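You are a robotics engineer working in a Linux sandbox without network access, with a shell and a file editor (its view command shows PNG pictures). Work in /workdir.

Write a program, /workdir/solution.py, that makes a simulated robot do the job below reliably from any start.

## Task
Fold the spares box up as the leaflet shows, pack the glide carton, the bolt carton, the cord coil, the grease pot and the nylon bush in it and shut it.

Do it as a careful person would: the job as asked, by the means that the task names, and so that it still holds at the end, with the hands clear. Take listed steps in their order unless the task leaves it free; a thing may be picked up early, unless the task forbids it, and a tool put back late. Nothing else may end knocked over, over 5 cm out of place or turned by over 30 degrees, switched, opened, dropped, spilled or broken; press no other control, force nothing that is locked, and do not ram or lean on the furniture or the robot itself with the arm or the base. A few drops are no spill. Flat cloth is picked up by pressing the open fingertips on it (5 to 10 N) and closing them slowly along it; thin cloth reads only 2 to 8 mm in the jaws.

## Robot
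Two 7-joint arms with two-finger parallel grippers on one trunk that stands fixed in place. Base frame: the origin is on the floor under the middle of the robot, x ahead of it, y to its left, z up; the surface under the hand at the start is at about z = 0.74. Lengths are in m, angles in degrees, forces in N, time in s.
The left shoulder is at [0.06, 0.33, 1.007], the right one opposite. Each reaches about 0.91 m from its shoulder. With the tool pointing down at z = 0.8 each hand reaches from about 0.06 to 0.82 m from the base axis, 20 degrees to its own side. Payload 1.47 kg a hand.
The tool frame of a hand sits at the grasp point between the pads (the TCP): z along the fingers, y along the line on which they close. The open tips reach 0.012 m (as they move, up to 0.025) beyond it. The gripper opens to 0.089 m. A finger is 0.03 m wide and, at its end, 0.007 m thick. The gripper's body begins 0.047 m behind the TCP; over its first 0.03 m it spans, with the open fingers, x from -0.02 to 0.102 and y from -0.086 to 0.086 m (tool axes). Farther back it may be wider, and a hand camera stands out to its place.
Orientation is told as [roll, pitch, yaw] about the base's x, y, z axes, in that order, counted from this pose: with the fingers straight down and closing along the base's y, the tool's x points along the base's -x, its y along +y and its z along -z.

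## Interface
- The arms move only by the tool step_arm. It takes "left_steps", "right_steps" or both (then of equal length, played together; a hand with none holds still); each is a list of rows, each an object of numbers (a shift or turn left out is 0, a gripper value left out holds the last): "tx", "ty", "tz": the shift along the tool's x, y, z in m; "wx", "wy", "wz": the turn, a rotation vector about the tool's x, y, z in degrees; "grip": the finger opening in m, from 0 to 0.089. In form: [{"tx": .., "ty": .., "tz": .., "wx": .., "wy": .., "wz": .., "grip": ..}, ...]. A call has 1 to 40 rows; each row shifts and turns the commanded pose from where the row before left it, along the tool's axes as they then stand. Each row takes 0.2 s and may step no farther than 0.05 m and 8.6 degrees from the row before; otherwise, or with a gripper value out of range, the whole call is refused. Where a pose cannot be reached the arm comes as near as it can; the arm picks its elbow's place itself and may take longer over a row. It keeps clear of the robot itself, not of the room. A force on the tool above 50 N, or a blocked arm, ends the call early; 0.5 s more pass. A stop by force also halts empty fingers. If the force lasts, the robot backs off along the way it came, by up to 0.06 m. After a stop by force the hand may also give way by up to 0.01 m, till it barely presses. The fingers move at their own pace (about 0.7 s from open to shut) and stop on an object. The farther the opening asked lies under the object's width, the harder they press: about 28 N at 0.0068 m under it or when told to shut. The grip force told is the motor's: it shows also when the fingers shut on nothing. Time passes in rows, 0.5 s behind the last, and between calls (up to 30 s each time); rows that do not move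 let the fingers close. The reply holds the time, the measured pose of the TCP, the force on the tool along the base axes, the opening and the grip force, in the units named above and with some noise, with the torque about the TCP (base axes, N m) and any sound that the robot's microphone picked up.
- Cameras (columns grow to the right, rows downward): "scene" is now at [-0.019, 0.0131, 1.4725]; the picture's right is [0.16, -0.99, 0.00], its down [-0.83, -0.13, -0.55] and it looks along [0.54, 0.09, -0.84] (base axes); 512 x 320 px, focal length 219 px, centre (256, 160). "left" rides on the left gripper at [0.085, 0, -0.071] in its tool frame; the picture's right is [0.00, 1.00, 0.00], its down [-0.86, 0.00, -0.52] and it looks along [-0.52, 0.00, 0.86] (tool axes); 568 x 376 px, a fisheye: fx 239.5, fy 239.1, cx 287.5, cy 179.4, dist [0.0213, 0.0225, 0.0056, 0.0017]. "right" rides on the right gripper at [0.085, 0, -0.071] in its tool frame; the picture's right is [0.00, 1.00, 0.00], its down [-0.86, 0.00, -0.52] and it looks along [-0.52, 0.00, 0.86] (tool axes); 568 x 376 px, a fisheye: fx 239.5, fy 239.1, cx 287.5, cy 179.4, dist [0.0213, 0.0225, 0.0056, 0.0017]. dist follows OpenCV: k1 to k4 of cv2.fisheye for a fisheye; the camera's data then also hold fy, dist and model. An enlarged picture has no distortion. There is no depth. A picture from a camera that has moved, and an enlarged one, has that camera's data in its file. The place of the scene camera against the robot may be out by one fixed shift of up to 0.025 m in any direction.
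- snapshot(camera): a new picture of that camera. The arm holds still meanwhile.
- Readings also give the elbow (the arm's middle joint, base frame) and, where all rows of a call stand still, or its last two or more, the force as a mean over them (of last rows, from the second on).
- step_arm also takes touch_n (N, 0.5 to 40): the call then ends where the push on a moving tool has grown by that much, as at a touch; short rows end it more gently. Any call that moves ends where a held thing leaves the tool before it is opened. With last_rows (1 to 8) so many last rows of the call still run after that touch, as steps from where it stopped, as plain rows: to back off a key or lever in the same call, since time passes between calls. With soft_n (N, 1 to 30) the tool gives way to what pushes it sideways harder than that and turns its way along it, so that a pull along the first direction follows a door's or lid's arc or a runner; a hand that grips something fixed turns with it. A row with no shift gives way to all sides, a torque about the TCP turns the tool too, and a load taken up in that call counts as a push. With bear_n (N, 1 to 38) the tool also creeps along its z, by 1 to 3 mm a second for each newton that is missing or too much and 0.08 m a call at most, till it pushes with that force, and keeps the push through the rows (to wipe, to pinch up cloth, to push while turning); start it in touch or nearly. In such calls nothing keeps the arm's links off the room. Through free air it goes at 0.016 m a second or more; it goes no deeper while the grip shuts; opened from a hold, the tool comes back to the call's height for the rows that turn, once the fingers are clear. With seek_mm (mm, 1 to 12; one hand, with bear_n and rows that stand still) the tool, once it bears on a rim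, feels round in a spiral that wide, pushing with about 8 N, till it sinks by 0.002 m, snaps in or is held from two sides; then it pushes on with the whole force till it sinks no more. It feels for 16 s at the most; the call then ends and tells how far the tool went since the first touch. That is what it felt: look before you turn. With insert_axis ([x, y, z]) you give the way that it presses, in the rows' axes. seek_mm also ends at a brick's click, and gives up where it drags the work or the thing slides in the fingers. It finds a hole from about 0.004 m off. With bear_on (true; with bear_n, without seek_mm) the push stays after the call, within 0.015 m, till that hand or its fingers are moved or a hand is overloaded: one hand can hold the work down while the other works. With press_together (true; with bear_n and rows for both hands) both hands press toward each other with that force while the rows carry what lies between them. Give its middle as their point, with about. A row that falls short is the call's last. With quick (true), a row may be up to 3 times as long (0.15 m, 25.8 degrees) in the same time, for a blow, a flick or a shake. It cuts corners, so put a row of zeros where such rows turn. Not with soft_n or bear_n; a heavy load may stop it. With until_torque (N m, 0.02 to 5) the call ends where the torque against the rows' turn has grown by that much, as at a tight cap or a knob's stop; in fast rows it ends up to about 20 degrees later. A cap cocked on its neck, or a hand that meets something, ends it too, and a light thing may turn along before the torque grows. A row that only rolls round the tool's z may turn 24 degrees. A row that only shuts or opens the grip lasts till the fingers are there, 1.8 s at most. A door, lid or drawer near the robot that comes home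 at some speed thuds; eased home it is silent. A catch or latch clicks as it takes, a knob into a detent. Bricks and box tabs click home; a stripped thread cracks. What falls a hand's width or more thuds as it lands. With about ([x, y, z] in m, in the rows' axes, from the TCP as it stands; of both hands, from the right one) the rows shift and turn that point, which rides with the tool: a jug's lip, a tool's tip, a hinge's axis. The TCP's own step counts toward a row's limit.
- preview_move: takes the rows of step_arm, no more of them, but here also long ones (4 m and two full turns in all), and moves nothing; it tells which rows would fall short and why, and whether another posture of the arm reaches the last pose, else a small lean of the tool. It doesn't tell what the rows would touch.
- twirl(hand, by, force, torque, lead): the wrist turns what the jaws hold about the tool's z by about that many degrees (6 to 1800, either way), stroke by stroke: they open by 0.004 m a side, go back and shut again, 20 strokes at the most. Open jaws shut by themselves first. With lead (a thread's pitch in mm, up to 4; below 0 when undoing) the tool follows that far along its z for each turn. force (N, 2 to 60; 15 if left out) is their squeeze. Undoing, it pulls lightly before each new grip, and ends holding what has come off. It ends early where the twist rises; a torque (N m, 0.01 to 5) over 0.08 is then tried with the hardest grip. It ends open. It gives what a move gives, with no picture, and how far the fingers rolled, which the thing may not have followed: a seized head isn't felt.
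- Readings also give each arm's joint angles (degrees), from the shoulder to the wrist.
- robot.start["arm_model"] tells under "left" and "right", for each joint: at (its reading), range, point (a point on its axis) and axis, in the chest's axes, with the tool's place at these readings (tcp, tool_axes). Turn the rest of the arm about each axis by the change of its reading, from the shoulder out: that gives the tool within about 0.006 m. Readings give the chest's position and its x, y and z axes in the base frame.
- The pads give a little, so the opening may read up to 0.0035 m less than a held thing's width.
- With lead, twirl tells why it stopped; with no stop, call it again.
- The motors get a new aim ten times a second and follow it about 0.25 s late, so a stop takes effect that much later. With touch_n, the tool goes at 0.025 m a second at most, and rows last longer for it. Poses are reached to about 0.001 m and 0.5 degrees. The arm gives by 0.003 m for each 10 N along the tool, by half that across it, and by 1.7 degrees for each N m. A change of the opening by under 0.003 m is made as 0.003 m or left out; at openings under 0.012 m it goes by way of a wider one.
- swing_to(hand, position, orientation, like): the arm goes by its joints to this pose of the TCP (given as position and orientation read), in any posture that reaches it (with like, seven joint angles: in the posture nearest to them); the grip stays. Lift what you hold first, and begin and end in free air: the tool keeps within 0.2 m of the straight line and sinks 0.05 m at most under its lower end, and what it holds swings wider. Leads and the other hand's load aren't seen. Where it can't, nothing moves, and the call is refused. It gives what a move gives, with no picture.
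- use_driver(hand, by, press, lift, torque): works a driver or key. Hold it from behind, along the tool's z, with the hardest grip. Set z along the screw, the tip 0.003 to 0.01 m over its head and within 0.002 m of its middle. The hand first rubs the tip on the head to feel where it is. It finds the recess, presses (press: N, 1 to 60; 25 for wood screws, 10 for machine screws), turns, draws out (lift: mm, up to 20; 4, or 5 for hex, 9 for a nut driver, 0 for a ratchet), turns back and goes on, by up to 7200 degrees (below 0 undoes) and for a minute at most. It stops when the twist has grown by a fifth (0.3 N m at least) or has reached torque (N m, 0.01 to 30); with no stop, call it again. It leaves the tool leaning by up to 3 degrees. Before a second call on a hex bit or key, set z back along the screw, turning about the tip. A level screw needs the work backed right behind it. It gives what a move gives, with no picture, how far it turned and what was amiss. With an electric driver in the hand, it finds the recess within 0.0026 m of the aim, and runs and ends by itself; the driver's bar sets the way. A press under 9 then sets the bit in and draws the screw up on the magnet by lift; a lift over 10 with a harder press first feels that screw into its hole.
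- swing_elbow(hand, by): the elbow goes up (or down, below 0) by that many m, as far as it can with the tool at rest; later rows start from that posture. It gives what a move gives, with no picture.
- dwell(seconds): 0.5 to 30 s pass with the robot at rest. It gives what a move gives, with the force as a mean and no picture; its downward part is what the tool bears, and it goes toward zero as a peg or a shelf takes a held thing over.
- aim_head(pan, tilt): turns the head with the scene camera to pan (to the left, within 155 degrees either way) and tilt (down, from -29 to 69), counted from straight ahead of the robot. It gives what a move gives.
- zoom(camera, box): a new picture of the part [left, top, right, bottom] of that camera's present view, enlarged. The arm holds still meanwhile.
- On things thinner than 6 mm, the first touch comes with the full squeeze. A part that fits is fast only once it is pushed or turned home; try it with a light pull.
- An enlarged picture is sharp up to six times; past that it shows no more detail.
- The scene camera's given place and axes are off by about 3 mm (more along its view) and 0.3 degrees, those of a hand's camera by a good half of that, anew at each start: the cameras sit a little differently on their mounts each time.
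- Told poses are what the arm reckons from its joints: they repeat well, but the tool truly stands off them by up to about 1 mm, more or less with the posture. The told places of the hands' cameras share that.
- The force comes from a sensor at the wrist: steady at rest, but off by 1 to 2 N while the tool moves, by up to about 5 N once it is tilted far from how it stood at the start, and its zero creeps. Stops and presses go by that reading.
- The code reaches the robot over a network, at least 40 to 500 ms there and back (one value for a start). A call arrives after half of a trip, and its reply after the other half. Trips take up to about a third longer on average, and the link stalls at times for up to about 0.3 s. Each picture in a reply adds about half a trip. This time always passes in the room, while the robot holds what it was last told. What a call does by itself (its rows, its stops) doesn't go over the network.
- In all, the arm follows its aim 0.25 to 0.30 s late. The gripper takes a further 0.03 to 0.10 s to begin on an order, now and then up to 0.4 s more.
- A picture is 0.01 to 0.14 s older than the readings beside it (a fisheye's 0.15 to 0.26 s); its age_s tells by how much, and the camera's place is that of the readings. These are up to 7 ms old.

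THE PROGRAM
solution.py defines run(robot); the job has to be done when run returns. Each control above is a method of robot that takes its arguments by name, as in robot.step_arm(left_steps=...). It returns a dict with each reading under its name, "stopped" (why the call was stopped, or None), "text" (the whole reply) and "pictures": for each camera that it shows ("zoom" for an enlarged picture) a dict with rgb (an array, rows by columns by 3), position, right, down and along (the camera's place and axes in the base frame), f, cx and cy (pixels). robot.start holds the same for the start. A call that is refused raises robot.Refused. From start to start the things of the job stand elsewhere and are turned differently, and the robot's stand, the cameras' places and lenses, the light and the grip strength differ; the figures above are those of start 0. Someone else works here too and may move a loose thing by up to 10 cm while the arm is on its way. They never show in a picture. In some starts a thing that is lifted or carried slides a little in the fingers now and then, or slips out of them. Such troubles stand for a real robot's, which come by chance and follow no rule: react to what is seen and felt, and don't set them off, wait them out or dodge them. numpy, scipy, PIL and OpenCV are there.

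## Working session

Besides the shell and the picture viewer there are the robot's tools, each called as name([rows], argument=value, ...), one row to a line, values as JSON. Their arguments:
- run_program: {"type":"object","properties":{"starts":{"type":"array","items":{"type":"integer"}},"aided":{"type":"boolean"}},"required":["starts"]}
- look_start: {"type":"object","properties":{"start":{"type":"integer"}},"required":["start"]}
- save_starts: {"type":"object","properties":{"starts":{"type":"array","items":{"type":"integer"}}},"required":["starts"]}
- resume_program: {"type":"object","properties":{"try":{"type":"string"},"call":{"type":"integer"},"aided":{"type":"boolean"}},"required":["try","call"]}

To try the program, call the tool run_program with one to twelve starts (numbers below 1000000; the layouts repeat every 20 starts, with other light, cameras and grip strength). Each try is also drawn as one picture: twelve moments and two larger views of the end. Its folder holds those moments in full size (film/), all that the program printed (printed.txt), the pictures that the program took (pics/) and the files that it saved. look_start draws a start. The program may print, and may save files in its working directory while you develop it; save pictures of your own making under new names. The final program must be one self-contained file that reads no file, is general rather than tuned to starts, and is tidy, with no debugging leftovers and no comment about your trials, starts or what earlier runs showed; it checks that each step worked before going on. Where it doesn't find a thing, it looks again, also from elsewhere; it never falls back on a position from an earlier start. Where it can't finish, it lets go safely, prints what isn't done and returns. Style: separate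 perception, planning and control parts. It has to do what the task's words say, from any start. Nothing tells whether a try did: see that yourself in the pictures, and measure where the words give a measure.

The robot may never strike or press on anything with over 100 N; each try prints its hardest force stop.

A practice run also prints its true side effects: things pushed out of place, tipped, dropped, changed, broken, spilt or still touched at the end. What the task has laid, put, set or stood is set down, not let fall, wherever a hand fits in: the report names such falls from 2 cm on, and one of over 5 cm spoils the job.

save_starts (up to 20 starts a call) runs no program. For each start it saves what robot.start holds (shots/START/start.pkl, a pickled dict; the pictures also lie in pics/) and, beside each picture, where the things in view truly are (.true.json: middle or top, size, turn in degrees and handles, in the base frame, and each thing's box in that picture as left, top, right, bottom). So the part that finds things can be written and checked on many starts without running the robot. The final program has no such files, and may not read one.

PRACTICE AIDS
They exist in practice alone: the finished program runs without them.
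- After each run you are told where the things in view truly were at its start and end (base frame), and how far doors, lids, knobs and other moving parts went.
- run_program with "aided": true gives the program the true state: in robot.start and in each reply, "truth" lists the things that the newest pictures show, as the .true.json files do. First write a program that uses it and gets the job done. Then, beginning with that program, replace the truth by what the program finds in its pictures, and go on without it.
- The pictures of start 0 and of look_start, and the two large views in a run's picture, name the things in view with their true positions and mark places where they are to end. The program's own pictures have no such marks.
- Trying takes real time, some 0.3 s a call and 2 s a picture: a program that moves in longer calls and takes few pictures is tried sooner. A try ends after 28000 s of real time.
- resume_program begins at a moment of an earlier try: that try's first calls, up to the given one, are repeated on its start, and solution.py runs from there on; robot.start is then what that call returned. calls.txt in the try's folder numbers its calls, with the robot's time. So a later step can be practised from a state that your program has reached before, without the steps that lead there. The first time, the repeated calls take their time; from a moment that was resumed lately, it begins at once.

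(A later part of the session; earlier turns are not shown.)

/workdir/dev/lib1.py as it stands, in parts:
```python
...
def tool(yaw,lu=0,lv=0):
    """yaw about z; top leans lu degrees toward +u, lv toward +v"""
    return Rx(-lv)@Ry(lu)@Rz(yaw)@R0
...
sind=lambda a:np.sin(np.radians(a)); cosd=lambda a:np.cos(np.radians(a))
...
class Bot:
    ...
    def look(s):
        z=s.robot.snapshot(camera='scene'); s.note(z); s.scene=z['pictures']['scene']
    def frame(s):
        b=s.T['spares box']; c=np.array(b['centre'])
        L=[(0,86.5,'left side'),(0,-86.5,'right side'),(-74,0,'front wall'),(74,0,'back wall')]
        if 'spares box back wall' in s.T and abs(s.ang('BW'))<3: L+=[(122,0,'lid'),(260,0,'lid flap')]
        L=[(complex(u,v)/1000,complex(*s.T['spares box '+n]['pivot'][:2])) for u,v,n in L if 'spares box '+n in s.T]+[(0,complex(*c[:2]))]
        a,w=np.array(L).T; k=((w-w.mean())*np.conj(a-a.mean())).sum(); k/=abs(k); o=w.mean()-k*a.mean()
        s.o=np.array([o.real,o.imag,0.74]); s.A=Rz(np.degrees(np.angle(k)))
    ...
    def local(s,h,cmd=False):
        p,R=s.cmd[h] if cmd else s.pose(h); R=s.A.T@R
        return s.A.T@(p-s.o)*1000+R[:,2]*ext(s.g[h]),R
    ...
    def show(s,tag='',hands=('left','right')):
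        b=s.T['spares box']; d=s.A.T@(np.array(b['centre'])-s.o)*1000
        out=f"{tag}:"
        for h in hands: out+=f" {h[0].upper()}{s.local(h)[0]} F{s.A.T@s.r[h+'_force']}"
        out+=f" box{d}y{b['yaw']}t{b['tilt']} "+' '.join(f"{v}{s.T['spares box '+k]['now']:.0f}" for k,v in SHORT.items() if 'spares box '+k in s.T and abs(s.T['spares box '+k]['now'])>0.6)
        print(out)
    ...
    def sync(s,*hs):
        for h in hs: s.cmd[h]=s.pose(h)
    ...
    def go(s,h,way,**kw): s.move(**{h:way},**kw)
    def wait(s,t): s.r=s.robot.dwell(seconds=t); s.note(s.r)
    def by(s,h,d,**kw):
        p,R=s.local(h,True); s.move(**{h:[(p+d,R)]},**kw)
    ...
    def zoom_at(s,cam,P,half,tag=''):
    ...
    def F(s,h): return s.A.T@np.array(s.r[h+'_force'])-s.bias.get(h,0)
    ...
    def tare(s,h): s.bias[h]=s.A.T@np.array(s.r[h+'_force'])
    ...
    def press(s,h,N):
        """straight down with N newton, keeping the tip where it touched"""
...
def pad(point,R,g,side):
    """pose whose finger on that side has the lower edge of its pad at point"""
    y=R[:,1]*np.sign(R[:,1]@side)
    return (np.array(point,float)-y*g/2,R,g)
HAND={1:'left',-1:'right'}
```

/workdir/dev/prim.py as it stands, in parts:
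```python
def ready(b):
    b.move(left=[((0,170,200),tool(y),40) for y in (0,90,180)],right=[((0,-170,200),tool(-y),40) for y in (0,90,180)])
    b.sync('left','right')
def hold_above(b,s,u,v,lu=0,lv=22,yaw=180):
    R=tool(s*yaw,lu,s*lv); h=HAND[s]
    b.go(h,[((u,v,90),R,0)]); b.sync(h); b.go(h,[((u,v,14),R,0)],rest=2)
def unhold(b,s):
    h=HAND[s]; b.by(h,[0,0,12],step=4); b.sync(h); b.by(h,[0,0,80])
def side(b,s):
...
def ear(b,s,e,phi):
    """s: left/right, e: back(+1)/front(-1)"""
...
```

```bash
cd /workdir; cat dev/lib0.py dev/lib1.py dev/prim.py dev/e.py dev/mk.sh
```

```text
import numpy as np, pickle, json
from scipy.spatial.transform import Rotation as Rot
from PIL import Image
R0=np.diag([-1.,1,-1])
def E(r,p,y): return Rot.from_euler('xyz',[r,p,y],degrees=True).as_matrix()@R0
def pose(r,h):
    return np.array(r[h+'_position']), E(*r[h+'_orientation'])
def rows(p0,Ra,p1,Rb,grip=None,step=0.04,turn=8):
    rv=Rot.from_matrix(Ra.T@Rb).as_rotvec()
    n=int(max(1,np.ceil(np.linalg.norm(p1-p0)/step),np.ceil(np.degrees(np.linalg.norm(rv))/turn)))
    out=[]
    for i in range(n):
        R=Ra@Rot.from_rotvec(rv*i/n).as_matrix()
        t=R.T@(p1-p0)/n; w=np.degrees(rv/n)
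        d=dict(tx=t[0],ty=t[1],tz=t[2],wx=w[0],wy=w[1],wz=w[2])
        if grip is not None: d['grip']=grip
        out.append({k:float(v) for k,v in d.items()})
    return out
np.set_printoptions(precision=1,suppress=True,linewidth=160)
def best_posture(K,p,R,near=None,n=24,seed=0):
    rng=np.random.default_rng(seed); best=None
    for k in range(n):
        q=np.radians([70,-30,-50,115,-20,70,0])+rng.normal(0,1,7)*np.radians([40,15,40,10,40,20,100])
        q,ok=K.ik(p,R,np.clip(q,K.lo,K.hi),centre=0.3)
        if not ok: continue
        P=K.fk(q)[2]
        margin=np.minimum(q-K.lo,K.hi-q).min()
        sc=min(margin,0.7)+1.5*min(P[3][2]-1.0,0.22)+1.0*min(P[3][1]*K.sign-0.33,0.1)
        if best is None or sc>best[0]: best=(sc,q)
    return None if best is None else best[1]
def rpy(R): return [float(x) for x in Rot.from_matrix(R@R0).as_euler('xyz',degrees=True)]
def Rx(a): return Rot.from_euler('x',a,degrees=True).as_matrix()
def Ry(a): return Rot.from_euler('y',a,degrees=True).as_matrix()
def Rz(a): return Rot.from_euler('z',a,degrees=True).as_matrix()
def tool(yaw,lu=0,lv=0):
    """yaw about z; top leans lu degrees toward +u, lv toward +v"""
    return Rx(-lv)@Ry(lu)@Rz(yaw)@R0
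def ext(g): return float(np.interp(g,[0,10,20,30,40,50,60,75,89],[24.3,24.7,24.7,24.4,23.7,22.6,21,17.3,12.2]))
sind=lambda a:np.sin(np.radians(a)); cosd=lambda a:np.cos(np.radians(a))
SHORT={'left side':'LS','right side':'RS','left front ear':'LFE','right front ear':'RFE','left back ear':'LBE','right back ear':'RBE','front wall':'FW','wall top':'WT','inner wall':'IW','back wall':'BW','lid':'LID','left lid wing':'LW','right lid wing':'RW','lid flap':'FL'}
class Bot:
    def __init__(s,robot):
        s.robot=robot; s.r=robot.start; s.T={}; s.pics=[]; s.note(s.r)
        s.K={h:Kin(robot.start if 'arm_model' in robot.start else MODEL,h) for h in ('left','right')}
        s.cmd={h:pose(s.r,h) for h in ('left','right')}
        s.g={h:s.r[h+'_grip_width']*1000 for h in ('left','right')}
        s.scene=None
    def note(s,r):
        for t in r.get('truth',[]) or []: s.T[t['name']]=t
    def look(s):
        z=s.robot.snapshot(camera='scene'); s.note(z); s.scene=z['pictures']['scene']
    def frame(s):
        b=s.T['spares box']; c=np.array(b['centre'])
        L=[(0,86.5,'left side'),(0,-86.5,'right side'),(-74,0,'front wall'),(74,0,'back wall')]
        if 'spares box back wall' in s.T and abs(s.ang('BW'))<3: L+=[(122,0,'lid'),(260,0,'lid flap')]
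        L=[(complex(u,v)/1000,complex(*s.T['spares box '+n]['pivot'][:2])) for u,v,n in L if 'spares box '+n in s.T]+[(0,complex(*c[:2]))]
        a,w=np.array(L).T; k=((w-w.mean())*np.conj(a-a.mean())).sum(); k/=abs(k); o=w.mean()-k*a.mean()
        s.o=np.array([o.real,o.imag,0.74]); s.A=Rz(np.degrees(np.angle(k)))
    def pose(s,h): return pose(s.r,h)
    def local(s,h,cmd=False):
        p,R=s.cmd[h] if cmd else s.pose(h); R=s.A.T@R
        return s.A.T@(p-s.o)*1000+R[:,2]*ext(s.g[h]),R
    def W(s,p): return s.o+s.A@np.array(p)/1000
    def world(s,p,R,g): return s.W(np.array(p,float)-R[:,2]*ext(g)),s.A@R
    def show(s,tag='',hands=('left','right')):
        b=s.T['spares box']; d=s.A.T@(np.array(b['centre'])-s.o)*1000
        out=f"{tag}:"
        for h in hands: out+=f" {h[0].upper()}{s.local(h)[0]} F{s.A.T@s.r[h+'_force']}"
        out+=f" box{d}y{b['yaw']}t{b['tilt']} "+' '.join(f"{v}{s.T['spares box '+k]['now']:.0f}" for k,v in SHORT.items() if 'spares box '+k in s.T and abs(s.T['spares box '+k]['now'])>0.6)
        print(out)
    def rows(s,h,way,step,turn):
        """way: list of (tip, R, grip) in box frame"""
        p,R=s.cmd[h]; out=[]; poses=[]
        for w in way:
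            tip=w[0]; Rl=w[1] if len(w)>1 and w[1] is not None else s.A.T@R
            g=w[2] if len(w)>2 else None
            if g is not None: s.g[h]=g
            p1,R1=s.world(tip,Rl,s.g[h])
            out+=rows(p,R,p1,R1,None if g is None else g/1000,step/1000,turn); p,R=p1,R1
        s.cmd[h]=(p,R)
        return out
    def sync(s,*hs):
        for h in hs: s.cmd[h]=s.pose(h)
    def move(s,left=None,right=None,step=40,turn=8,rest=0,**kw):
        rw={h:s.rows(h,w,step,turn) for h,w in (('left',left),('right',right)) if w}
        n=max(map(len,rw.values()))+rest
        for h in rw: rw[h]=rw[h]+[{}]*(n-len(rw[h]))
        for i in range(0,n,40):
            s.r=s.robot.step_arm(**{h+'_steps':w[i:i+40] for h,w in rw.items()},**kw); s.note(s.r)
            extra=[l for l in s.r['text'].split('\n') if not l.startswith(('clock','left_','right_','chest','head','left joints','right joints'))]
            if extra and 'touch_n' not in kw: print('  #',' '.join(extra)[:230])
            if s.r['stopped']: break
        for h in rw:
            p1,R1=s.pose(h); e=(p1-s.cmd[h][0])*1000
            ea=np.degrees(np.linalg.norm(rotvec(R1@s.cmd[h][1].T)))
            if s.r['stopped'] or np.linalg.norm(e)>3+np.linalg.norm(s.r[h+'_force'])/1.0 or ea>6:
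                if 'touch_n' not in kw: print('  !',h,s.A.T@e,round(ea,1))
                s.cmd[h]=(p1,R1)
    def go(s,h,way,**kw): s.move(**{h:way},**kw)
    def wait(s,t): s.r=s.robot.dwell(seconds=t); s.note(s.r)
    def by(s,h,d,**kw):
        p,R=s.local(h,True); s.move(**{h:[(p+d,R)]},**kw)
    def swing(s,h,tip,R):
        p,R=s.world(tip,R,s.g[h])
        q=best_posture(s.K[h],np.array(p),R)
        s.r=s.robot.swing_to(hand=h,position=[float(x) for x in p],orientation=rpy(R),like=[float(x) for x in np.degrees(q)])
        s.cmd[h]=s.pose(h)
        print('swing',h,np.round(np.degrees(q)),s.r['stopped'])
    def zoom_at(s,cam,P,half,tag=''):
        if cam=='scene':
            if s.scene is None: s.look()
            pic=s.scene
        else:
            p,R=s.pose(cam)
            pic=dict(position=p+R@[0.085,0,-0.071],right=R@[0,1,0],down=R@[-0.856,0,-0.517],along=R@[-0.517,0,0.856],f=239.5,fy=239.5,cx=287.5,cy=179.4,model='fisheye',dist=[0.0213,0.0225,0.0056,0.0017])
        W,H=(512,320) if cam=='scene' else (568,376)
        cx,cy=project(pic,s.W(P)); hx=half*1.6 if cam=='scene' else half
        box=[int(max(0,cx-hx)),int(max(0,cy-half)),int(min(W,cx+hx)),int(min(H,cy+half))]
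        z=s.robot.zoom(camera=cam,box=box); s.note(z)
        s.pics.append((tag,z['pictures']['zoom'],{k:v for k,v in s.r.items() if k.startswith(('left','right'))}))
        return z['pictures']['zoom']
    def F(s,h): return s.A.T@np.array(s.r[h+'_force'])-s.bias.get(h,0)
    bias={}
    def tare(s,h): s.bias[h]=s.A.T@np.array(s.r[h+'_force'])
    def ang(s,k): return s.T['spares box '+{v:k for k,v in SHORT.items()}[k]]['now']
    def press(s,h,N):
        """straight down with N newton, keeping the tip where it touched"""
        s.tare(h); s.by(h,[0,0,-15],step=1.5,touch_n=2)
        p0=s.local(h)[0]
        for k in range(8):
            f=s.F(h)
            if abs(f[2]-N)<1.5: break
            s.by(h,[f[0]/6,f[1]/6,-np.clip((N-f[2])/3,-4,4)],rest=2)
        s.slid=s.local(h)[0]-p0

U,V,Z=np.eye(3)
def pad(point,R,g,side):
    """pose whose finger on that side has the lower edge of its pad at point"""
    y=R[:,1]*np.sign(R[:,1]@side)
    return (np.array(point,float)-y*g/2,R,g)
HAND={1:'left',-1:'right'}
def ready(b):
    b.move(left=[((0,170,200),tool(y),40) for y in (0,90,180)],right=[((0,-170,200),tool(-y),40) for y in (0,90,180)])
    b.sync('left','right')
def hold_above(b,s,u,v,lu=0,lv=22,yaw=180):
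    R=tool(s*yaw,lu,s*lv); h=HAND[s]
    b.go(h,[((u,v,90),R,0)]); b.sync(h); b.go(h,[((u,v,14),R,0)],rest=2)
def unhold(b,s):
    h=HAND[s]; b.by(h,[0,0,12],step=4); b.sync(h); b.by(h,[0,0,80])
def side(b,s):
    W,H=HAND[s],HAND[-s]; g=40; out=s*V
    R=tool(180*s,0,6*s)
    b.go(W,[pad((0,s*141,90),R,g,out)]); b.sync(W)
    hold_above(b,-s,0,-s*40)
    b.go(W,[pad((0,s*140,7),R,g,out)],rest=2); b.tare(W)
    b.by(W,[0,0,-12],step=1.5,touch_n=2)
    b.press(H,26)
    b.by(W,[0,-s*12,-0.3],step=2,rest=2)
    for k in range(4):
        f=b.F(W)
        if abs(f[1]*s-11)<1.2: break
        b.by(W,[0,s*(f[1]*s-11)/1.8,0],rest=2)
    b.show('in')
    p0=b.local(W,True)[0]
    b.go(W,[(p0+[0,-s*47.5*(1-cosd(t)),47.5*sind(t)],R) for t in np.arange(2,41,2)],rest=2); b.show('lift',[W])
    b.by(W,[0,s*28,0],step=5); b.sync(W)
    R=tool(180*s)
    c=lambda t,r=38:pad((0,s*(86.5+r*cosd(t)+1.4*sind(t)),1.4+r*sind(t)-1.4*cosd(t)),R,g,out)
    b.go(W,[pad((0,s*142,3),R,g,out)],step=10); b.show('rel',[W])
    b.go(W,[pad((0,s*131,3),R,g,out)]+[c(t) for t in np.arange(15,137,5)],step=4,rest=2); b.show('over',[W])
    b.wait(15)
    b.go(W,[c(t) for t in np.arange(125,60,-10)]+[pad((0,s*120,40),R,g,out),pad((0,s*120,100),R,g,out)]); b.show('done')
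def ear(b,s,e,phi):
    """s: left/right, e: back(+1)/front(-1)"""
    W=HAND[s]; R=tool(180*s); z=22; r=33
    def at(a,m,g,z=z): return pad((e*(71+a+15.5),s*(86.5-m),z),R,g,-s*V)
    g=60
    b.go(W,[at(r-3,-32,g,90)]); b.sync(W); b.go(W,[at(r-3,-32,g),at(r-3,-12,g)],step=15)
    b.go(W,[at(r*cosd(t),r*sind(t)-8*cosd(min(t,90)),g) for t in np.arange(0,121,10)],step=6); b.show('120',[W])
    way=[]
    for t in np.linspace(125,phi,5):
        m=r*sind(t)+1.5
        way.append(at(r*cosd(t),m,m+1.4+(phi-t)*0.4))
    b.go(W,way,step=3,rest=3); b.show('pinch',[W]); print(b.r[W+'_grip_width'],b.r[W+'_gripper_force'])
    b.go(W,[at(r*cosd(125),r*sind(125)+3,50),at(r*cosd(125),r*sind(125)+3,50,90)],step=10); b.show('ear',[W])
def run(robot):
    b=Bot(robot); b.frame(); ready(b); b.look(); b.frame()
    side(b,1); unhold(b,-1); b.frame()
    side(b,-1); b.frame()
    b.zoom_at('scene',(0,0,20),45)
cd /workdir; cat dev/lib0.py dev/model.py dev/kin.py dev/rect.py dev/lib1.py dev/prim.py dev/e.py > solution.py
```

```bash
cd /workdir; cat runs/015_start12/printed.txt; cat runs/015_start12/calls.txt | tail -8; cat dev/kin.py dev/rect.py; ls runs/015_start12 runs/015_start12/film; cat shots/12/*.true.json | head -c 5000
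```

```text
in: L[  0.8 113.6   3.6] F[-0.4 10.2 -0.2] R[  1.3 -38.3   3.3] F[-1.4 -3.1 25.5] box[1.  1.8 1. ]y-91.0t0 
lift: L[  0.5 101.4  34.7] F[-1.2  8.4  2. ] box[1.  1.8 1. ]y-91.0t0 LS41
rel: L[  0.  121.9   5.3] F[-1.6 -0.   4. ] box[1.  1.8 1. ]y-91.0t0 LS8
over: L[ 0.4 41.8 30.6] F[1.  2.4 2.2] box[1.  0.8 1. ]y-91.0t0 LS133
done: L[ -0.1 100.6 100.3] F[-0.1 -0.3 -0.2] R[  1.5 -38.5   3.3] F[-1.1 -2.8 25.3] box[1.  0.8 1. ]y-91.0t0 LS80
  ! right [-2.4 -2.3 -6.4] 0.9
in: L[ 2.7 51.   4.8] F[-2.2  6.8 24.7] R[  -1.  -114.3    2.5] F[ -2.9 -10.1   4.4] box[ 1.2 -1.4  1. ]y-91.0t0 LS64
lift: R[  -0.1 -103.5   31.9] F[ -2.1 -10.    2.7] box[ 1.2 -1.4  1. ]y-91.0t0 LS64 RS38
rel: R[  -1.  -120.3    4.7] F[-2.9 -0.2  4. ] box[ 1.2 -1.4  1. ]y-91.0t0 LS64 RS10
over: R[  2.2 -41.3  29.2] F[ 0.5 -2.8  1.8] box[ 2.2 -1.4  1. ]y-90.0t0 LS64 RS134
done: L[ 2.8 50.7  4.7] F[ 0.2  6.6 23.5] R[   0.5 -100.1   98.9] F[ 0.2 -0.3  0.1] box[ 1.2 -2.4  1. ]y-91.0t0 LS63 RS80
40 94.9 s step_arm
41 100.1 s step_arm
42 102.1 s step_arm
43 103.8 s step_arm
44 111.0 s step_arm
45 126.8 s dwell
46 129.6 s step_arm
47 129.9 s zoom
import numpy as np
from scipy.spatial.transform import Rotation as Rot
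def axis_turn(a,t):
    K=np.array([[0,-a[2],a[1]],[a[2],0,-a[0]],[-a[1],a[0],0]])
    return np.eye(3)+np.sin(t)*K+(1-np.cos(t))*K@K
def rotvec(R):
    v=np.array([R[2,1]-R[1,2],R[0,2]-R[2,0],R[1,0]-R[0,1]])/2
    s=np.linalg.norm(v); c=(np.trace(R)-1)/2
    if c<-0.99: return Rot.from_matrix(R).as_rotvec()
    return v*(np.arctan2(s,c)/s if s>1e-9 else 1)
class Kin:
    def __init__(s,start,h):
        m=start['arm_model'][h]; c=np.array(start['chest position']); A=np.array(start['chest axes']).T
        s.q0=np.radians(m['at']); s.lo,s.hi=np.radians(m['range']).T
        s.pt=c+np.array(m['point'])@A.T; s.ax=np.array(m['axis'])@A.T; s.ax/=np.linalg.norm(s.ax,axis=1)[:,None]
        s.p=c+A@m['tcp']; s.R=Rot.from_matrix(A@np.array(m['tool_axes']).T).as_matrix()
        s.sign=1 if h=='left' else -1
    def fk(s,q):
        R=np.eye(3); t=np.zeros(3); P=np.zeros((7,3)); Ax=np.zeros((7,3))
        for i in range(7):
            P[i]=R@s.pt[i]+t; Ax[i]=R@s.ax[i]
            Ri=axis_turn(s.ax[i],q[i]-s.q0[i])
            t=t+R@(s.pt[i]-Ri@s.pt[i]); R=R@Ri
        return R@s.p+t,R@s.R,P,Ax
    def ik(s,p,R,q,iters=40,centre=0.0):
        q=q.copy()
        for k in range(iters):
            pp,RR,P,Ax=s.fk(q)
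            e=np.r_[p-pp,0.3*rotvec(R@RR.T)]
            if np.linalg.norm(e)<1e-4 and (centre==0 or k>iters-8): return q,True
            J=np.vstack([np.cross(Ax,pp-P).T,0.3*Ax.T])
            Ji=J.T@np.linalg.inv(J@J.T+1e-4*np.eye(6))
            d=Ji@e
            if centre and k<iters-8:
                x=(2*q-s.lo-s.hi)/(s.hi-s.lo)
                d-=(np.eye(7)-Ji@J)@(centre*x**5)
            q=np.clip(q+d*min(1,0.4/np.abs(d).max()),s.lo,s.hi)
        return q,np.linalg.norm(e)<1e-3
import numpy as np, cv2, pickle
def project(pic,P):
    d=P-pic['position']
    x=d@pic['right'];y=d@pic['down'];z=d@pic['along']
    if pic.get('model')=='fisheye':
        r=np.hypot(x,y); th=np.arctan2(r,z); k=pic['dist']
        td=th*(1+k[0]*th**2+k[1]*th**4+k[2]*th**6+k[3]*th**8)
        s=td/np.maximum(r,1e-9)
        return np.stack([pic['cx']+pic['f']*x*s,pic['cy']+pic['fy']*y*s],-1)
    z=np.maximum(z,1e-6)
    return np.stack([pic['cx']+pic['f']*x/z,pic['cy']+pic.get('fy',pic['f'])*y/z],-1)
def rectify(pic,c,a,ur,vr,res,z):
    u=np.array([np.cos(a),np.sin(a),0]); v=np.array([-np.sin(a),np.cos(a),0])
    U,V=np.meshgrid(np.arange(ur[0],ur[1],res),np.arange(vr[1],vr[0],-res))
    P=np.array([c[0],c[1],z])+U[...,None]*u+V[...,None]*v
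    px=project(pic,P).astype(np.float32)
    im=cv2.remap(pic['rgb'],px[...,0],px[...,1],cv2.INTER_CUBIC)
    h,w=pic['rgb'].shape[:2]
    return im,px
runs/015_start12:
calls.txt
film
film.png
pics
printed.txt
solution.py

runs/015_start12/film:
00_0s.png
01_7s.png
02_12s.png
03_24s.png
04_38s.png
05_49s.png
06_71s.png
07_77s.png
08_88s.png
09_100s.png
10_111s.png
11_130s.pngcat: 'shots/12/*.true.json': No such file or directory
```

```bash
cd /workdir; ls shots/12 shots/12/*; python3 - <<'E'
import json,glob
for f in glob.glob('shots/12/**/*scene*.true.json',recursive=True):
    d=json.load(open(f))
    for t in (d if isinstance(d,list) else d.get('truth',d)): print(t)
E
```

```text
shots/12/start.pkl

shots/12:
pics
start.pkl

shots/12/pics:
000_left.json
000_left.png
000_left.true.json
000_right.json
000_right.png
000_right.true.json
000_scene.json
000_scene.png
000_scene.true.json
time_s
things
```

View /workdir/runs/015_start12/film.png

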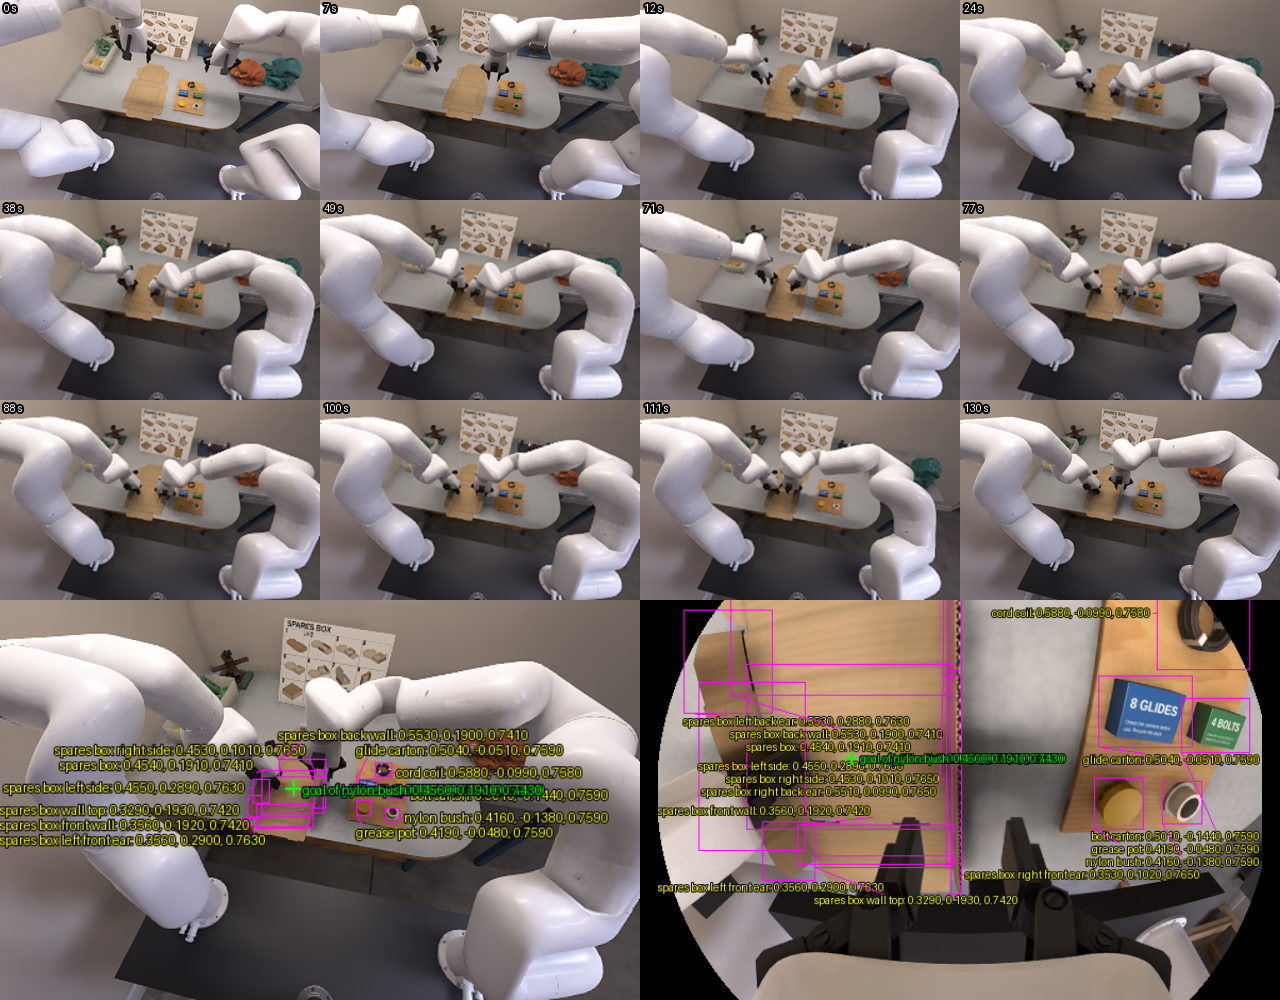

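```bash
cd /workdir; python3 - <<'E'
import json,glob
d=json.load(open('shots/12/pics/000_scene.true.json'))
for t in d['things']:
    t=dict(t); t.pop('box',None); print(json.dumps(t)[:420])
E
ls runs/005_start3 runs/003_start3 runs/004_start3; cat runs/015_start12/calls.txt | head -50 | tr '\n' ';'
```

```text
{"name": "spares box", "centre": [0.454, 0.195, 0.741], "size": [0.173, 0.148, 0.003], "yaw": -91.0, "tilt": 0, "foot_top_z": [0.74, 0.743]}
{"name": "glide carton", "centre": [0.504, -0.051, 0.759], "size": [0.06, 0.042, 0.02], "yaw": -92.0, "tilt": 0, "foot_top_z": [0.749, 0.769]}
{"name": "spares box inside", "top": [0.455, 0.195, 0.743], "size": [0.146, 0.111], "yaw": -91.0}
{"name": "bolt carton", "centre": [0.501, -0.144, 0.759], "size": [0.055, 0.034, 0.02], "yaw": -92.0, "tilt": 0, "foot_top_z": [0.749, 0.769]}
{"name": "cord coil", "centre": [0.588, -0.099, 0.758], "size": [0.052, 0.052, 0.019], "yaw": -92.0, "tilt": 0, "foot_top_z": [0.749, 0.768]}
{"name": "grease pot", "centre": [0.419, -0.048, 0.759], "size": [0.042, 0.042, 0.021], "yaw": -92.0, "tilt": 0, "foot_top_z": [0.749, 0.77]}
{"name": "nylon bush", "centre": [0.416, -0.138, 0.759], "size": [0.042, 0.042, 0.021], "yaw": -92.0, "tilt": 0, "foot_top_z": [0.749, 0.77]}
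{"name": "spares board", "centre": [0.503, -0.096, 0.744], "size": [0.18, 0.26, 0.009], "yaw": -92.0, "tilt": 0, "foot_top_z": [0.74, 0.749]}
{"name": "spares box front wall", "centre": [0.355, 0.197, 0.741], "moves": "turns", "axis": [0.01, 1.0, 0.0], "pivot": [0.38, 0.196, 0.741], "now": -0.0, "shut_open": [90.0, 0.0]}
{"name": "spares box wall top", "centre": [0.328, 0.197, 0.741], "moves": "turns", "axis": [0.01, 1.0, 0.0], "pivot": [0.332, 0.197, 0.741], "now": -0.0, "shut_open": [90.0, 0.0]}
{"name": "spares box right side", "centre": [0.452, 0.085, 0.741], "moves": "turns", "axis": [-1.0, 0.01, 0.0], "pivot": [0.453, 0.109, 0.741], "now": 0.0, "shut_open": [90.0, 0.0]}
{"name": "spares box left side", "centre": [0.455, 0.306, 0.741], "moves": "turns", "axis": [1.0, -0.01, 0.0], "pivot": [0.455, 0.282, 0.741], "now": 0.0, "shut_open": [90.0, 0.0]}
{"name": "spares box inner wall", "centre": [0.301, 0.197, 0.741], "handles": [[0.286, 0.197, 0.741]], "moves": "turns", "axis": [0.01, 1.0, 0.0], "pivot": [0.325, 0.197, 0.741], "now": -0.0, "shut_open": [90.0, 0.0]}
{"name": "spares box right front ear", "centre": [0.352, 0.086, 0.741], "handles": [[0.33, 0.091, 0.741]], "moves": "turns", "axis": [0.01, 1.0, 0.0], "pivot": [0.382, 0.085, 0.741], "now": -0.0, "shut_open": [90.0, 0.0]}
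{"name": "spares box back wall", "centre": [0.552, 0.194, 0.741], "moves": "turns", "axis": [-0.01, -1.0, 0.0], "pivot": [0.528, 0.194, 0.741], "now": -0.0, "shut_open": [90.0, 0.0]}
{"name": "spares box left front ear", "centre": [0.355, 0.307, 0.741], "handles": [[0.332, 0.298, 0.741]], "moves": "turns", "axis": [0.01, 1.0, 0.0], "pivot": [0.384, 0.308, 0.741], "now": -0.0, "shut_open": [90.0, 0.0]}
runs/003_start3:
calls.txt
film
film.png
geo.pkl
pics
printed.txt
solution.py

runs/004_start3:
calls.txt
film
film.png
pics
printed.txt
solution.py

runs/005_start3:
calls.txt
film
film.png
geo.pkl
pics
printed.txt
solution.py
1 6.7 s step_arm;2 7.0 s snapshot;3 8.6 s step_arm;4 10.6 s step_arm;5 12.2 s step_arm;6 14.1 s step_arm;7 16.1 s step_arm;8 18.7 s step_arm;9 20.2 s step_arm;10 21.6 s step_arm;11 23.0 s step_arm;12 24.4 s step_arm;13 25.9 s step_arm;14 27.3 s step_arm;15 28.7 s step_arm;16 30.1 s step_arm;17 32.8 s step_arm;18 38.0 s step_arm;19 40.2 s step_arm;20 41.8 s step_arm;21 49.0 s step_arm;22 64.8 s dwell;23 67.6 s step_arm;24 69.2 s step_arm;25 70.6 s step_arm;26 72.0 s step_arm;27 73.5 s step_arm;28 75.1 s step_arm;29 76.9 s step_arm;30 79.1 s step_arm;31 80.9 s step_arm;32 82.3 s step_arm;33 83.7 s step_arm;34 85.1 s step_arm;35 86.6 s step_arm;36 88.0 s step_arm;37 89.4 s step_arm;38 90.8 s step_arm;39 92.3 s step_arm;40 94.9 s step_arm;41 100.1 s step_arm;42 102.1 s step_arm;43 103.8 s step_arm;44 111.0 s step_arm;45 126.8 s dwell;46 129.6 s step_arm;47 129.9 s zoom;
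```

```bash
cd /workdir; cat > dev/e.py <<'E'
def run(robot):
    b=Bot(robot); b.look(); b.frame()
    unhold(b,1); hold_above(b,1,25,12); b.press('left',24); b.show('held')
    ear(b,-1,-1,150)
    b.zoom_at('scene',(-40,0,20),30)
    b.go('right',[((0,-140,130),None)])
    unhold(b,1); hold_above(b,1,-20,12); b.press('left',24); b.show('held')
    ear(b,-1,1,145)
    b.go('right',[((-60,-100,130),None)])
    b.robot.snapshot(camera='right')
E
sh dev/mk.sh
```

```text
(no output)
```

resume_program(try="015_start12", call=47, aided=true)

```text
start 12: the program ran to its end; ended at 196 s after 34 calls; force stops 0; side effects: spares box is still touched; picture: runs/016_start12/film.png
truly, at the start (base frame, m): spares box middle [0.454, 0.195, 0.741], turned -91.0 degrees; glide carton middle [0.504, -0.051, 0.759], turned -92.0 degrees; spares box inside top [0.455, 0.195, 0.743], turned -91.0 degrees; bolt carton middle [0.501, -0.144, 0.759], turned -92.0 degrees; cord coil middle [0.588, -0.099, 0.758], turned -92.0 degrees; grease pot middle [0.419, -0.048, 0.759], turned -92.0 degrees; nylon bush middle [0.416, -0.138, 0.759], turned -92.0 degrees; spares board middle [0.503, -0.096, 0.744], turned -92.0 degrees; spares box front wall middle [0.355, 0.197, 0.741], turned to -0.0 degrees (shut 90.0, open 0.0); spares box wall top middle [0.328, 0.197, 0.741], turned to -0.0 degrees (shut 90.0, open 0.0); spares box right side middle [0.452, 0.085, 0.741], turned to 0.0 degrees (shut 90.0, open 0.0); spares box left side middle [0.455, 0.306, 0.741], turned to 0.0 degrees (shut 90.0, open 0.0); spares box inner wall middle [0.301, 0.197, 0.741], turned to -0.0 degrees (shut 90.0, open 0.0); spares box right front ear middle [0.352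, 0.086, 0.741], turned to -0.0 degrees (shut 90.0, open 0.0); spares box back wall middle [0.552, 0.194, 0.741], turned to -0.0 degrees (shut 90.0, open 0.0); spares box left front ear middle [0.355, 0.307, 0.741], turned to -0.0 degrees (shut 90.0, open 0.0)
truly, at the end (base frame, m): spares box middle [0.45, 0.188, 0.741], turned -90.0 degrees; glide carton middle [0.504, -0.051, 0.759], turned -92.0 degrees; spares box inside top [0.452, 0.188, 0.743], turned -90.0 degrees; bolt carton middle [0.501, -0.144, 0.759], turned -92.0 degrees; cord coil middle [0.588, -0.099, 0.758], turned -92.0 degrees; grease pot middle [0.419, -0.048, 0.759], turned -92.0 degrees; nylon bush middle [0.416, -0.138, 0.759], turned -92.0 degrees; spares box left side middle [0.45, 0.285, 0.763], turned to 64.0 degrees (shut 90.0, open 0.0); spares box front wall middle [0.352, 0.188, 0.742], turned to 0.1 degrees (shut 90.0, open 0.0); spares box right front ear middle [0.374, 0.122, 0.773], turned to 79.3 degrees (shut 90.0, open 0.0); spares box left front ear middle [0.35, 0.285, 0.763], turned to -0.0 degrees (shut 90.0, open 0.0); spares box wall top middle [0.324, 0.188, 0.742], turned to -0.0 degrees (shut 90.0, open 0.0); spares box back wall middle [0.548, 0.187, 0.741], turned to 0.1 degrees (shut 90.0, open 0.0); spares box right side middle [0.45, 0.094, 0.765], turned to 72.5 degrees (shut 90.0, open 0.0); spares box right back ear middle [0.528, 0.118, 0.772], turned to 72.7 degrees (shut 90.0, open 0.0); spares box left back ear middle [0.548, 0.284, 0.763], turned to -0.1 degrees (shut 90.0, open 0.0)
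truly, parts that move: spares box front wall turns from 90 (shut) to 0 (open) degrees: -0 at the start, -0 to 0.1 on the way, 0.1 at the end; spares box wall top turns from 90 (shut) to 0 (open) degrees: -0 at the start, -0 to -0 on the way, -0 at the end; spares box right side turns from 90 (shut) to 0 (open) degrees: 0 at the start, -0.1 to 134.4 on the way, 72.5 at the end; spares box left side turns from 90 (shut) to 0 (open) degrees: 0 at the start, 0 to 133.9 on the way, 64 at the end; spares box inner wall turns from 90 (shut) to 0 (open) degrees: -0 at the start, -0 to -0 on the way, -0 at the end; spares box right front ear turns from 90 (shut) to 0 (open) degrees: -0 at the start, -0.4 to 150.4 on the way, 79.3 at the end; spares box back wall turns from 90 (shut) to 0 (open) degrees: -0 at the start, -0 to 0.2 on the way, 0.1 at the end; spares box left front ear turns from 90 (shut) to 0 (open) degrees: -0 at the start, -0 to -0 on the way, -0 at the end
  ! left [ -6.7  -4.2 -11.4] 1.4
held: L[25.5 12.4  4.1] F[-4.7  0.1 22.7] R[ -0.7 -97.6  99.5] F[-0.2 -0.1 -0.1] box[-2.9 -4.2  1. ]y-90.0t0 LS64 RS80
120: R[-69.8 -87.9  22.8] F[-0.8  0.7  0.5] box[-2.9 -4.2  1. ]y-90.0t0 LS64 RS86 RFE121
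pinch: R[-60.  -80.2  22.5] F[-6.6 -5.5  3. ] box[-3.  -3.2  1. ]y-90.0t0 LS64 RS94 RFE150
0.0199 4.4
ear: R[-67.2 -81.5  90.6] F[-0.5  0.2 -0.1] box[-3.  -3.2  1. ]y-90.0t0 LS64 RS72 RFE80
held: L[-19.4  11.3   3.7] F[-5.9 -0.1 23.1] R[  -0.1 -139.5  131.1] F[-0.1  0.1 -0.2] box[-5.  -3.3  1. ]y-90.0t0 LS64 RS72 RFE79
120: R[ 71.2 -87.7  21.8] F[0.7 0.7 0.5] box[-4.  -3.2  1. ]y-90.0t0 LS64 RS84 RFE79 RBE110
pinch: R[ 62.6 -79.6  21.6] F[ 3.1 -2.7 -0.2] box[-4.  -3.2  1. ]y-90.0t0 LS64 RS92 RFE79 RBE139
0.0208 1.5
ear: R[ 68.8 -82.5  89.4] F[-0.3  0.1 -0.4] box[-4.  -3.2  1. ]y-90.0t0 LS64 RS72 RFE79 RBE73
```

```bash
cd /workdir
python3 - <<'E'
import re
s=open('dev/prim.py').read()
a=s.index('def side'); 
s=s[:a]+'''def side(b,s):
    W,H=HAND[s],HAND[-s]; g=40; out=s*V
    R=tool(180*s,0,6*s)
    b.go(W,[pad((0,s*141,90),R,g,out)]); b.sync(W)
    hold_above(b,-s,0,-s*16)
    b.go(W,[pad((0,s*141,7),R,g,out)],rest=2); b.tare(W)
    b.by(W,[0,0,-12],step=1.5,touch_n=2)
    b.press(H,26); b.frame()
    b.by(W,[0,-s*12,-0.3],step=2,rest=2)
    for k in range(4):
        f=b.F(W)
        if abs(f[1]*s-11)<1.2: break
        b.by(W,[0,s*(f[1]*s-11)/1.8,0],rest=2)
    b.show('in')
    p0=b.local(W,True)[0]
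    b.go(W,[(p0+[0,-s*47.5*(1-cosd(t)),47.5*sind(t)],R) for t in np.arange(2,41,2)],rest=2); b.show('lift',[W])
    b.by(W,[0,s*28,0],step=5); b.sync(W)
    c=lambda t,r=38:pad((0,s*(86.5+r*cosd(t)+1.4*sind(t)),1.4+r*sind(t)-1.4*cosd(t)),tool(180*s,0,s*np.interp(t,[90,134],[4,15])),float(np.interp(t,[20,70],[50,26])),out)
    b.go(W,[pad((0,s*142,3),R,50,out)],step=10); b.show('rel',[W])
    b.go(W,[pad((0,s*131,3),R,50,out)]+[c(t) for t in np.arange(15,137,5)],step=4,rest=2); b.show('over')
    b.wait(30)
    b.go(W,[c(t) for t in np.arange(125,70,-10)]+[pad((0,s*106,40),R,36,out),pad((0,s*106,100),R,36,out)]); b.show('done')
def ear(b,s,e,phi,hold=5):
    """s: left/right, e: back(+1)/front(-1)"""
    W=HAND[s]; R=tool(180*s); z=22; r=33
    def at(a,m,g,z=z): return pad((e*(71+a+15.5),s*(86.5-m),z),R,g,-s*V)
    g=60
    b.go(W,[at(r-3,-36,g,90)]); b.sync(W); b.go(W,[at(r-3,-36,g),at(r-3,-12,g)],step=15)
    b.go(W,[at(r*cosd(t),r*sind(t)-8*cosd(min(t,90)),g) for t in np.arange(0,121,10)],step=6)
    way=[]
    for t in np.linspace(125,phi,6):
        m=r*sind(t)+1.5
        way.append(at(r*cosd(t),m,max(12.5,m+1.4+(phi-t)*0.4)))
    b.go(W,way,step=3,rest=3); b.show('pinch',[W]); print(b.r[W+'_grip_width'],b.r[W+'_gripper_force'])
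    b.wait(hold)
    b.go(W,[at(r*cosd(150),r+2,r+5),at(r*cosd(120),r+2,r+5),at(r*cosd(120),r+2,r+5,90)],step=10); b.show('ear',[W])
def ears(b,s):
    hold_above(b,-s,0,-s*16); b.press(HAND[-s],20); b.frame()
    ear(b,s,-1,160)
    b.go(HAND[s],[((-70,s*150,110),None),((90,s*150,110),None)])
    ear(b,s,1,164)
'''
open('dev/prim.py','w').write(s)
E
cat > dev/e.py <<'E'
def run(robot):
    b=Bot(robot); b.frame(); ready(b); b.look(); b.frame()
    side(b,1); unhold(b,-1); b.frame()
    side(b,-1); b.frame()
    ear(b,-1,-1,160)
    b.go('right',[((-70,-150,110),None),((90,-150,110),None)])
    ear(b,-1,1,164)
    b.go('right',[((0,-120,130),None)])
    unhold(b,1); b.go('left',[((0,150,130),tool(180))])
    ears(b,1)
    b.go('left',[((-40,120,130),None)])
    unhold(b,-1); b.show('end')
E
sh dev/mk.sh
```

```text
(no output)
```

run_program(starts=[12], aided=true)

```text
start 12: the program ran to its end; ended at 277 s after 89 calls; force stops 0; side effects: none; picture: runs/017_start12/film.png
truly, at the start (base frame, m): spares box middle [0.454, 0.195, 0.741], turned -91.0 degrees; glide carton middle [0.504, -0.051, 0.759], turned -92.0 degrees; spares box inside top [0.455, 0.195, 0.743], turned -91.0 degrees; bolt carton middle [0.501, -0.144, 0.759], turned -92.0 degrees; cord coil middle [0.588, -0.099, 0.758], turned -92.0 degrees; grease pot middle [0.419, -0.048, 0.759], turned -92.0 degrees; nylon bush middle [0.416, -0.138, 0.759], turned -92.0 degrees; spares board middle [0.503, -0.096, 0.744], turned -92.0 degrees; spares box front wall middle [0.355, 0.197, 0.741], turned to -0.0 degrees (shut 90.0, open 0.0); spares box wall top middle [0.328, 0.197, 0.741], turned to -0.0 degrees (shut 90.0, open 0.0); spares box right side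 middle [0.452, 0.085, 0.741], turned to 0.0 degrees (shut 90.0, open 0.0); spares box left side middle [0.455, 0.306, 0.741], turned to 0.0 degrees (shut 90.0, open 0.0); spares box inner wall middle [0.301, 0.197, 0.741], turned to -0.0 degrees (shut 90.0, open 0.0); spares box right front ear middle [0.352, 0.086, 0.741], turned to -0.0 degrees (shut 90.0, open 0.0); spares box back wall middle [0.552, 0.194, 0.741], turned to -0.0 degrees (shut 90.0, open 0.0); spares box left front ear middle [0.355, 0.307, 0.741], turned to -0.0 degrees (shut 90.0, open 0.0)
truly, at the end (base frame, m): spares box middle [0.451, 0.192, 0.741], turned -90.0 degrees; glide carton middle [0.504, -0.051, 0.759], turned -92.0 degrees; spares box inside top [0.452, 0.192, 0.743], turned -90.0 degrees; bolt carton middle [0.501, -0.144, 0.759], turned -92.0 degrees; cord coil middle [0.588, -0.099, 0.758], turned -92.0 degrees; grease pot middle [0.419, -0.048, 0.759], turned -92.0 degrees; nylon bush middle [0.416, -0.138, 0.759], turned -92.0 degrees; spares box right side middle [0.45, 0.1, 0.765], turned to 78.4 degrees (shut 90.0, open 0.0); spares box right back ear middle [0.518, 0.126, 0.77], turned to 95.7 degrees (shut 90.0, open 0.0); spares box right front ear middle [0.381, 0.129, 0.771], turned to 93.7 degrees (shut 90.0, open 0.0); spares box left front ear middle [0.382, 0.254, 0.771], turned to 93.7 degrees (shut 90.0, open 0.0); spares box left back ear middle [0.519, 0.256, 0.77], turned to 96.0 degrees (shut 90.0, open 0.0); spares box left side middle [0.451, 0.283, 0.765], turned to 79.3 degrees (shut 90.0, open 0.0); spares box back wall middle [0.549, 0.191, 0.741], turned to 0.0 degrees (shut 90.0, open 0.0); spares box front wall middle [0.352, 0.192, 0.742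], turned to 0.0 degrees (shut 90.0, open 0.0); spares box wall top middle [0.325, 0.192, 0.742], turned to -0.0 degrees (shut 90.0, open 0.0)
truly, parts that move: spares box front wall turns from 90 (shut) to 0 (open) degrees: -0 at the start, -0 to 0.1 on the way, 0 at the end; spares box wall top turns from 90 (shut) to 0 (open) degrees: -0 at the start, -0 to -0 on the way, -0 at the end; spares box right side turns from 90 (shut) to 0 (open) degrees: 0 at the start, 0 to 131.4 on the way, 78.4 at the end; spares box left side turns from 90 (shut) to 0 (open) degrees: 0 at the start, 0 to 132.9 on the way, 79.3 at the end; spares box inner wall turns from 90 (shut) to 0 (open) degrees: -0 at the start, -0 to -0 on the way, -0 at the end; spares box right front ear turns from 90 (shut) to 0 (open) degrees: -0 at the start, -0 to 159.3 on the way, 93.7 at the end; spares box back wall turns from 90 (shut) to 0 (open) degrees: -0 at the start, -0 to 0.1 on the way, 0 at the end; spares box left front ear turns from 90 (shut) to 0 (open) degrees: -0 at the start, -0 to 159.2 on the way, 93.7 at the end
in: L[  0.4 111.8   4.3] F[-0.3 10.6  0. ] R[  0.9 -15.5   3.2] F[-2.2 -4.6 25.1] box[ 0.  -0.4  1. ]y-91.0t0 
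lift: L[ 0.6 98.9 35.9] F[-0.5  8.3  2.2] box[ 0.  -0.4  1. ]y-91.0t0 LS43
rel: L[ -0.1 116.8   5.6] F[ 0.2 -0.1 -0.2] box[ 1.  -0.4  1. ]y-91.0t0 LS17
over: L[ 0.3 48.7 33.6] F[-1.4  2.   2.4] R[  1.  -15.5   3.2] F[-2.2 -4.1 24.7] box[ 1.  -0.4  1. ]y-91.0t0 LS132
done: L[ -0.1  88.4 102.4] F[ 0.5 -0.1 -0.3] R[  1.2 -15.3   3.2] F[-1.6 -3.7 24.4] box[1.  0.6 1. ]y-91.0t0 LS79
  ! right [-1.3 -2.2 -6.4] 0.7
in: L[-0.5 15.5  3.9] F[-5.3  0.8 26.1] R[   0.1 -112.4    2.4] F[ -2.4 -11.1   5. ] box[-0.   0.2  1. ]y-91.0t0 LS79
lift: R[   0.9 -101.2   32.5] F[-0.5 -9.2  2.2] box[1.  1.2 1. ]y-91.0t0 LS79 RS39
rel: R[  -0.3 -116.9    6.1] F[-0.1  0.1  0. ] box[1.  1.2 1. ]y-91.0t0 LS79 RS15
over: L[ 0.3 16.2  3.8] F[-4.2  1.3 25.5] R[  0.6 -48.3  34.5] F[-0.2 -2.3  2.7] box[1.  1.2 1. ]y-90.0t0 LS79 RS131
done: L[ 0.7 16.2  3.8] F[-3.4  1.3 25. ] R[ -0.3 -88.1 102.1] F[0.1 0.1 0.1] box[1.  1.2 1. ]y-91.0t0 LS79 RS78
pinch: R[-56.6 -80.6  22.5] F[-1.5 -1.  -0.2] box[0.6 0.4 1. ]y-91.0t0 LS79 RS90 RFE159
0.0141 0.5
ear: R[-70.3 -69.9  90.4] F[-0.   0.1 -0.2] box[0.6 0.4 1. ]y-91.0t0 LS79 RS78 RFE94
pinch: R[ 56.5 -82.4  22. ] F[ 1.7 -1.6 -0.2] box[ 0.6 -0.6  1. ]y-91.0t0 LS79 RS89 RFE94 RBE162
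0.0124 1.0
ear: R[ 71.2 -70.7  89.9] F[-0.1 -0.2 -0.1] box[0.6 0.4 1. ]y-91.0t0 LS79 RS78 RFE94 RBE96
pinch: L[-56.1  80.3  22.3] F[-0.3 -0.  -0.5] box[ 0.  -0.4  1. ]y-90.0t0 LS89 RS78 LFE159 RFE94 RBE96
0.0145 0.7
ear: L[-70.8  70.7  90.4] F[-0.1 -0.  -0.3] box[ 0.  -0.4  1. ]y-90.0t0 LS79 RS78 LFE94 RFE94 RBE96
pinch: L[55.2 81.5 22.6] F[ 0.2  0.  -0.3] box[ 0.  -0.4  1. ]y-90.0t0 LS89 RS78 LFE94 RFE94 LBE163 RBE96
0.0128 0.5
ear: L[70.4 70.1 91.2] F[ 0.1 -0.5 -0.4] box[ 0.  -0.4  1. ]y-90.0t0 LS79 RS78 LFE94 RFE94 LBE96 RBE96
  ! right [-1.1 -1.2 -4.4] 0.5
end: L[-38.6 119.  130.6] F[ 0.  -0.3 -0.2] R[ -0.2 -20.2  79.8] F[0.1 0.2 0.2] box[-1.  -2.4  1. ]y-90.0t0 LS79 RS78 LFE94 RFE94 LBE96 RBE96
```

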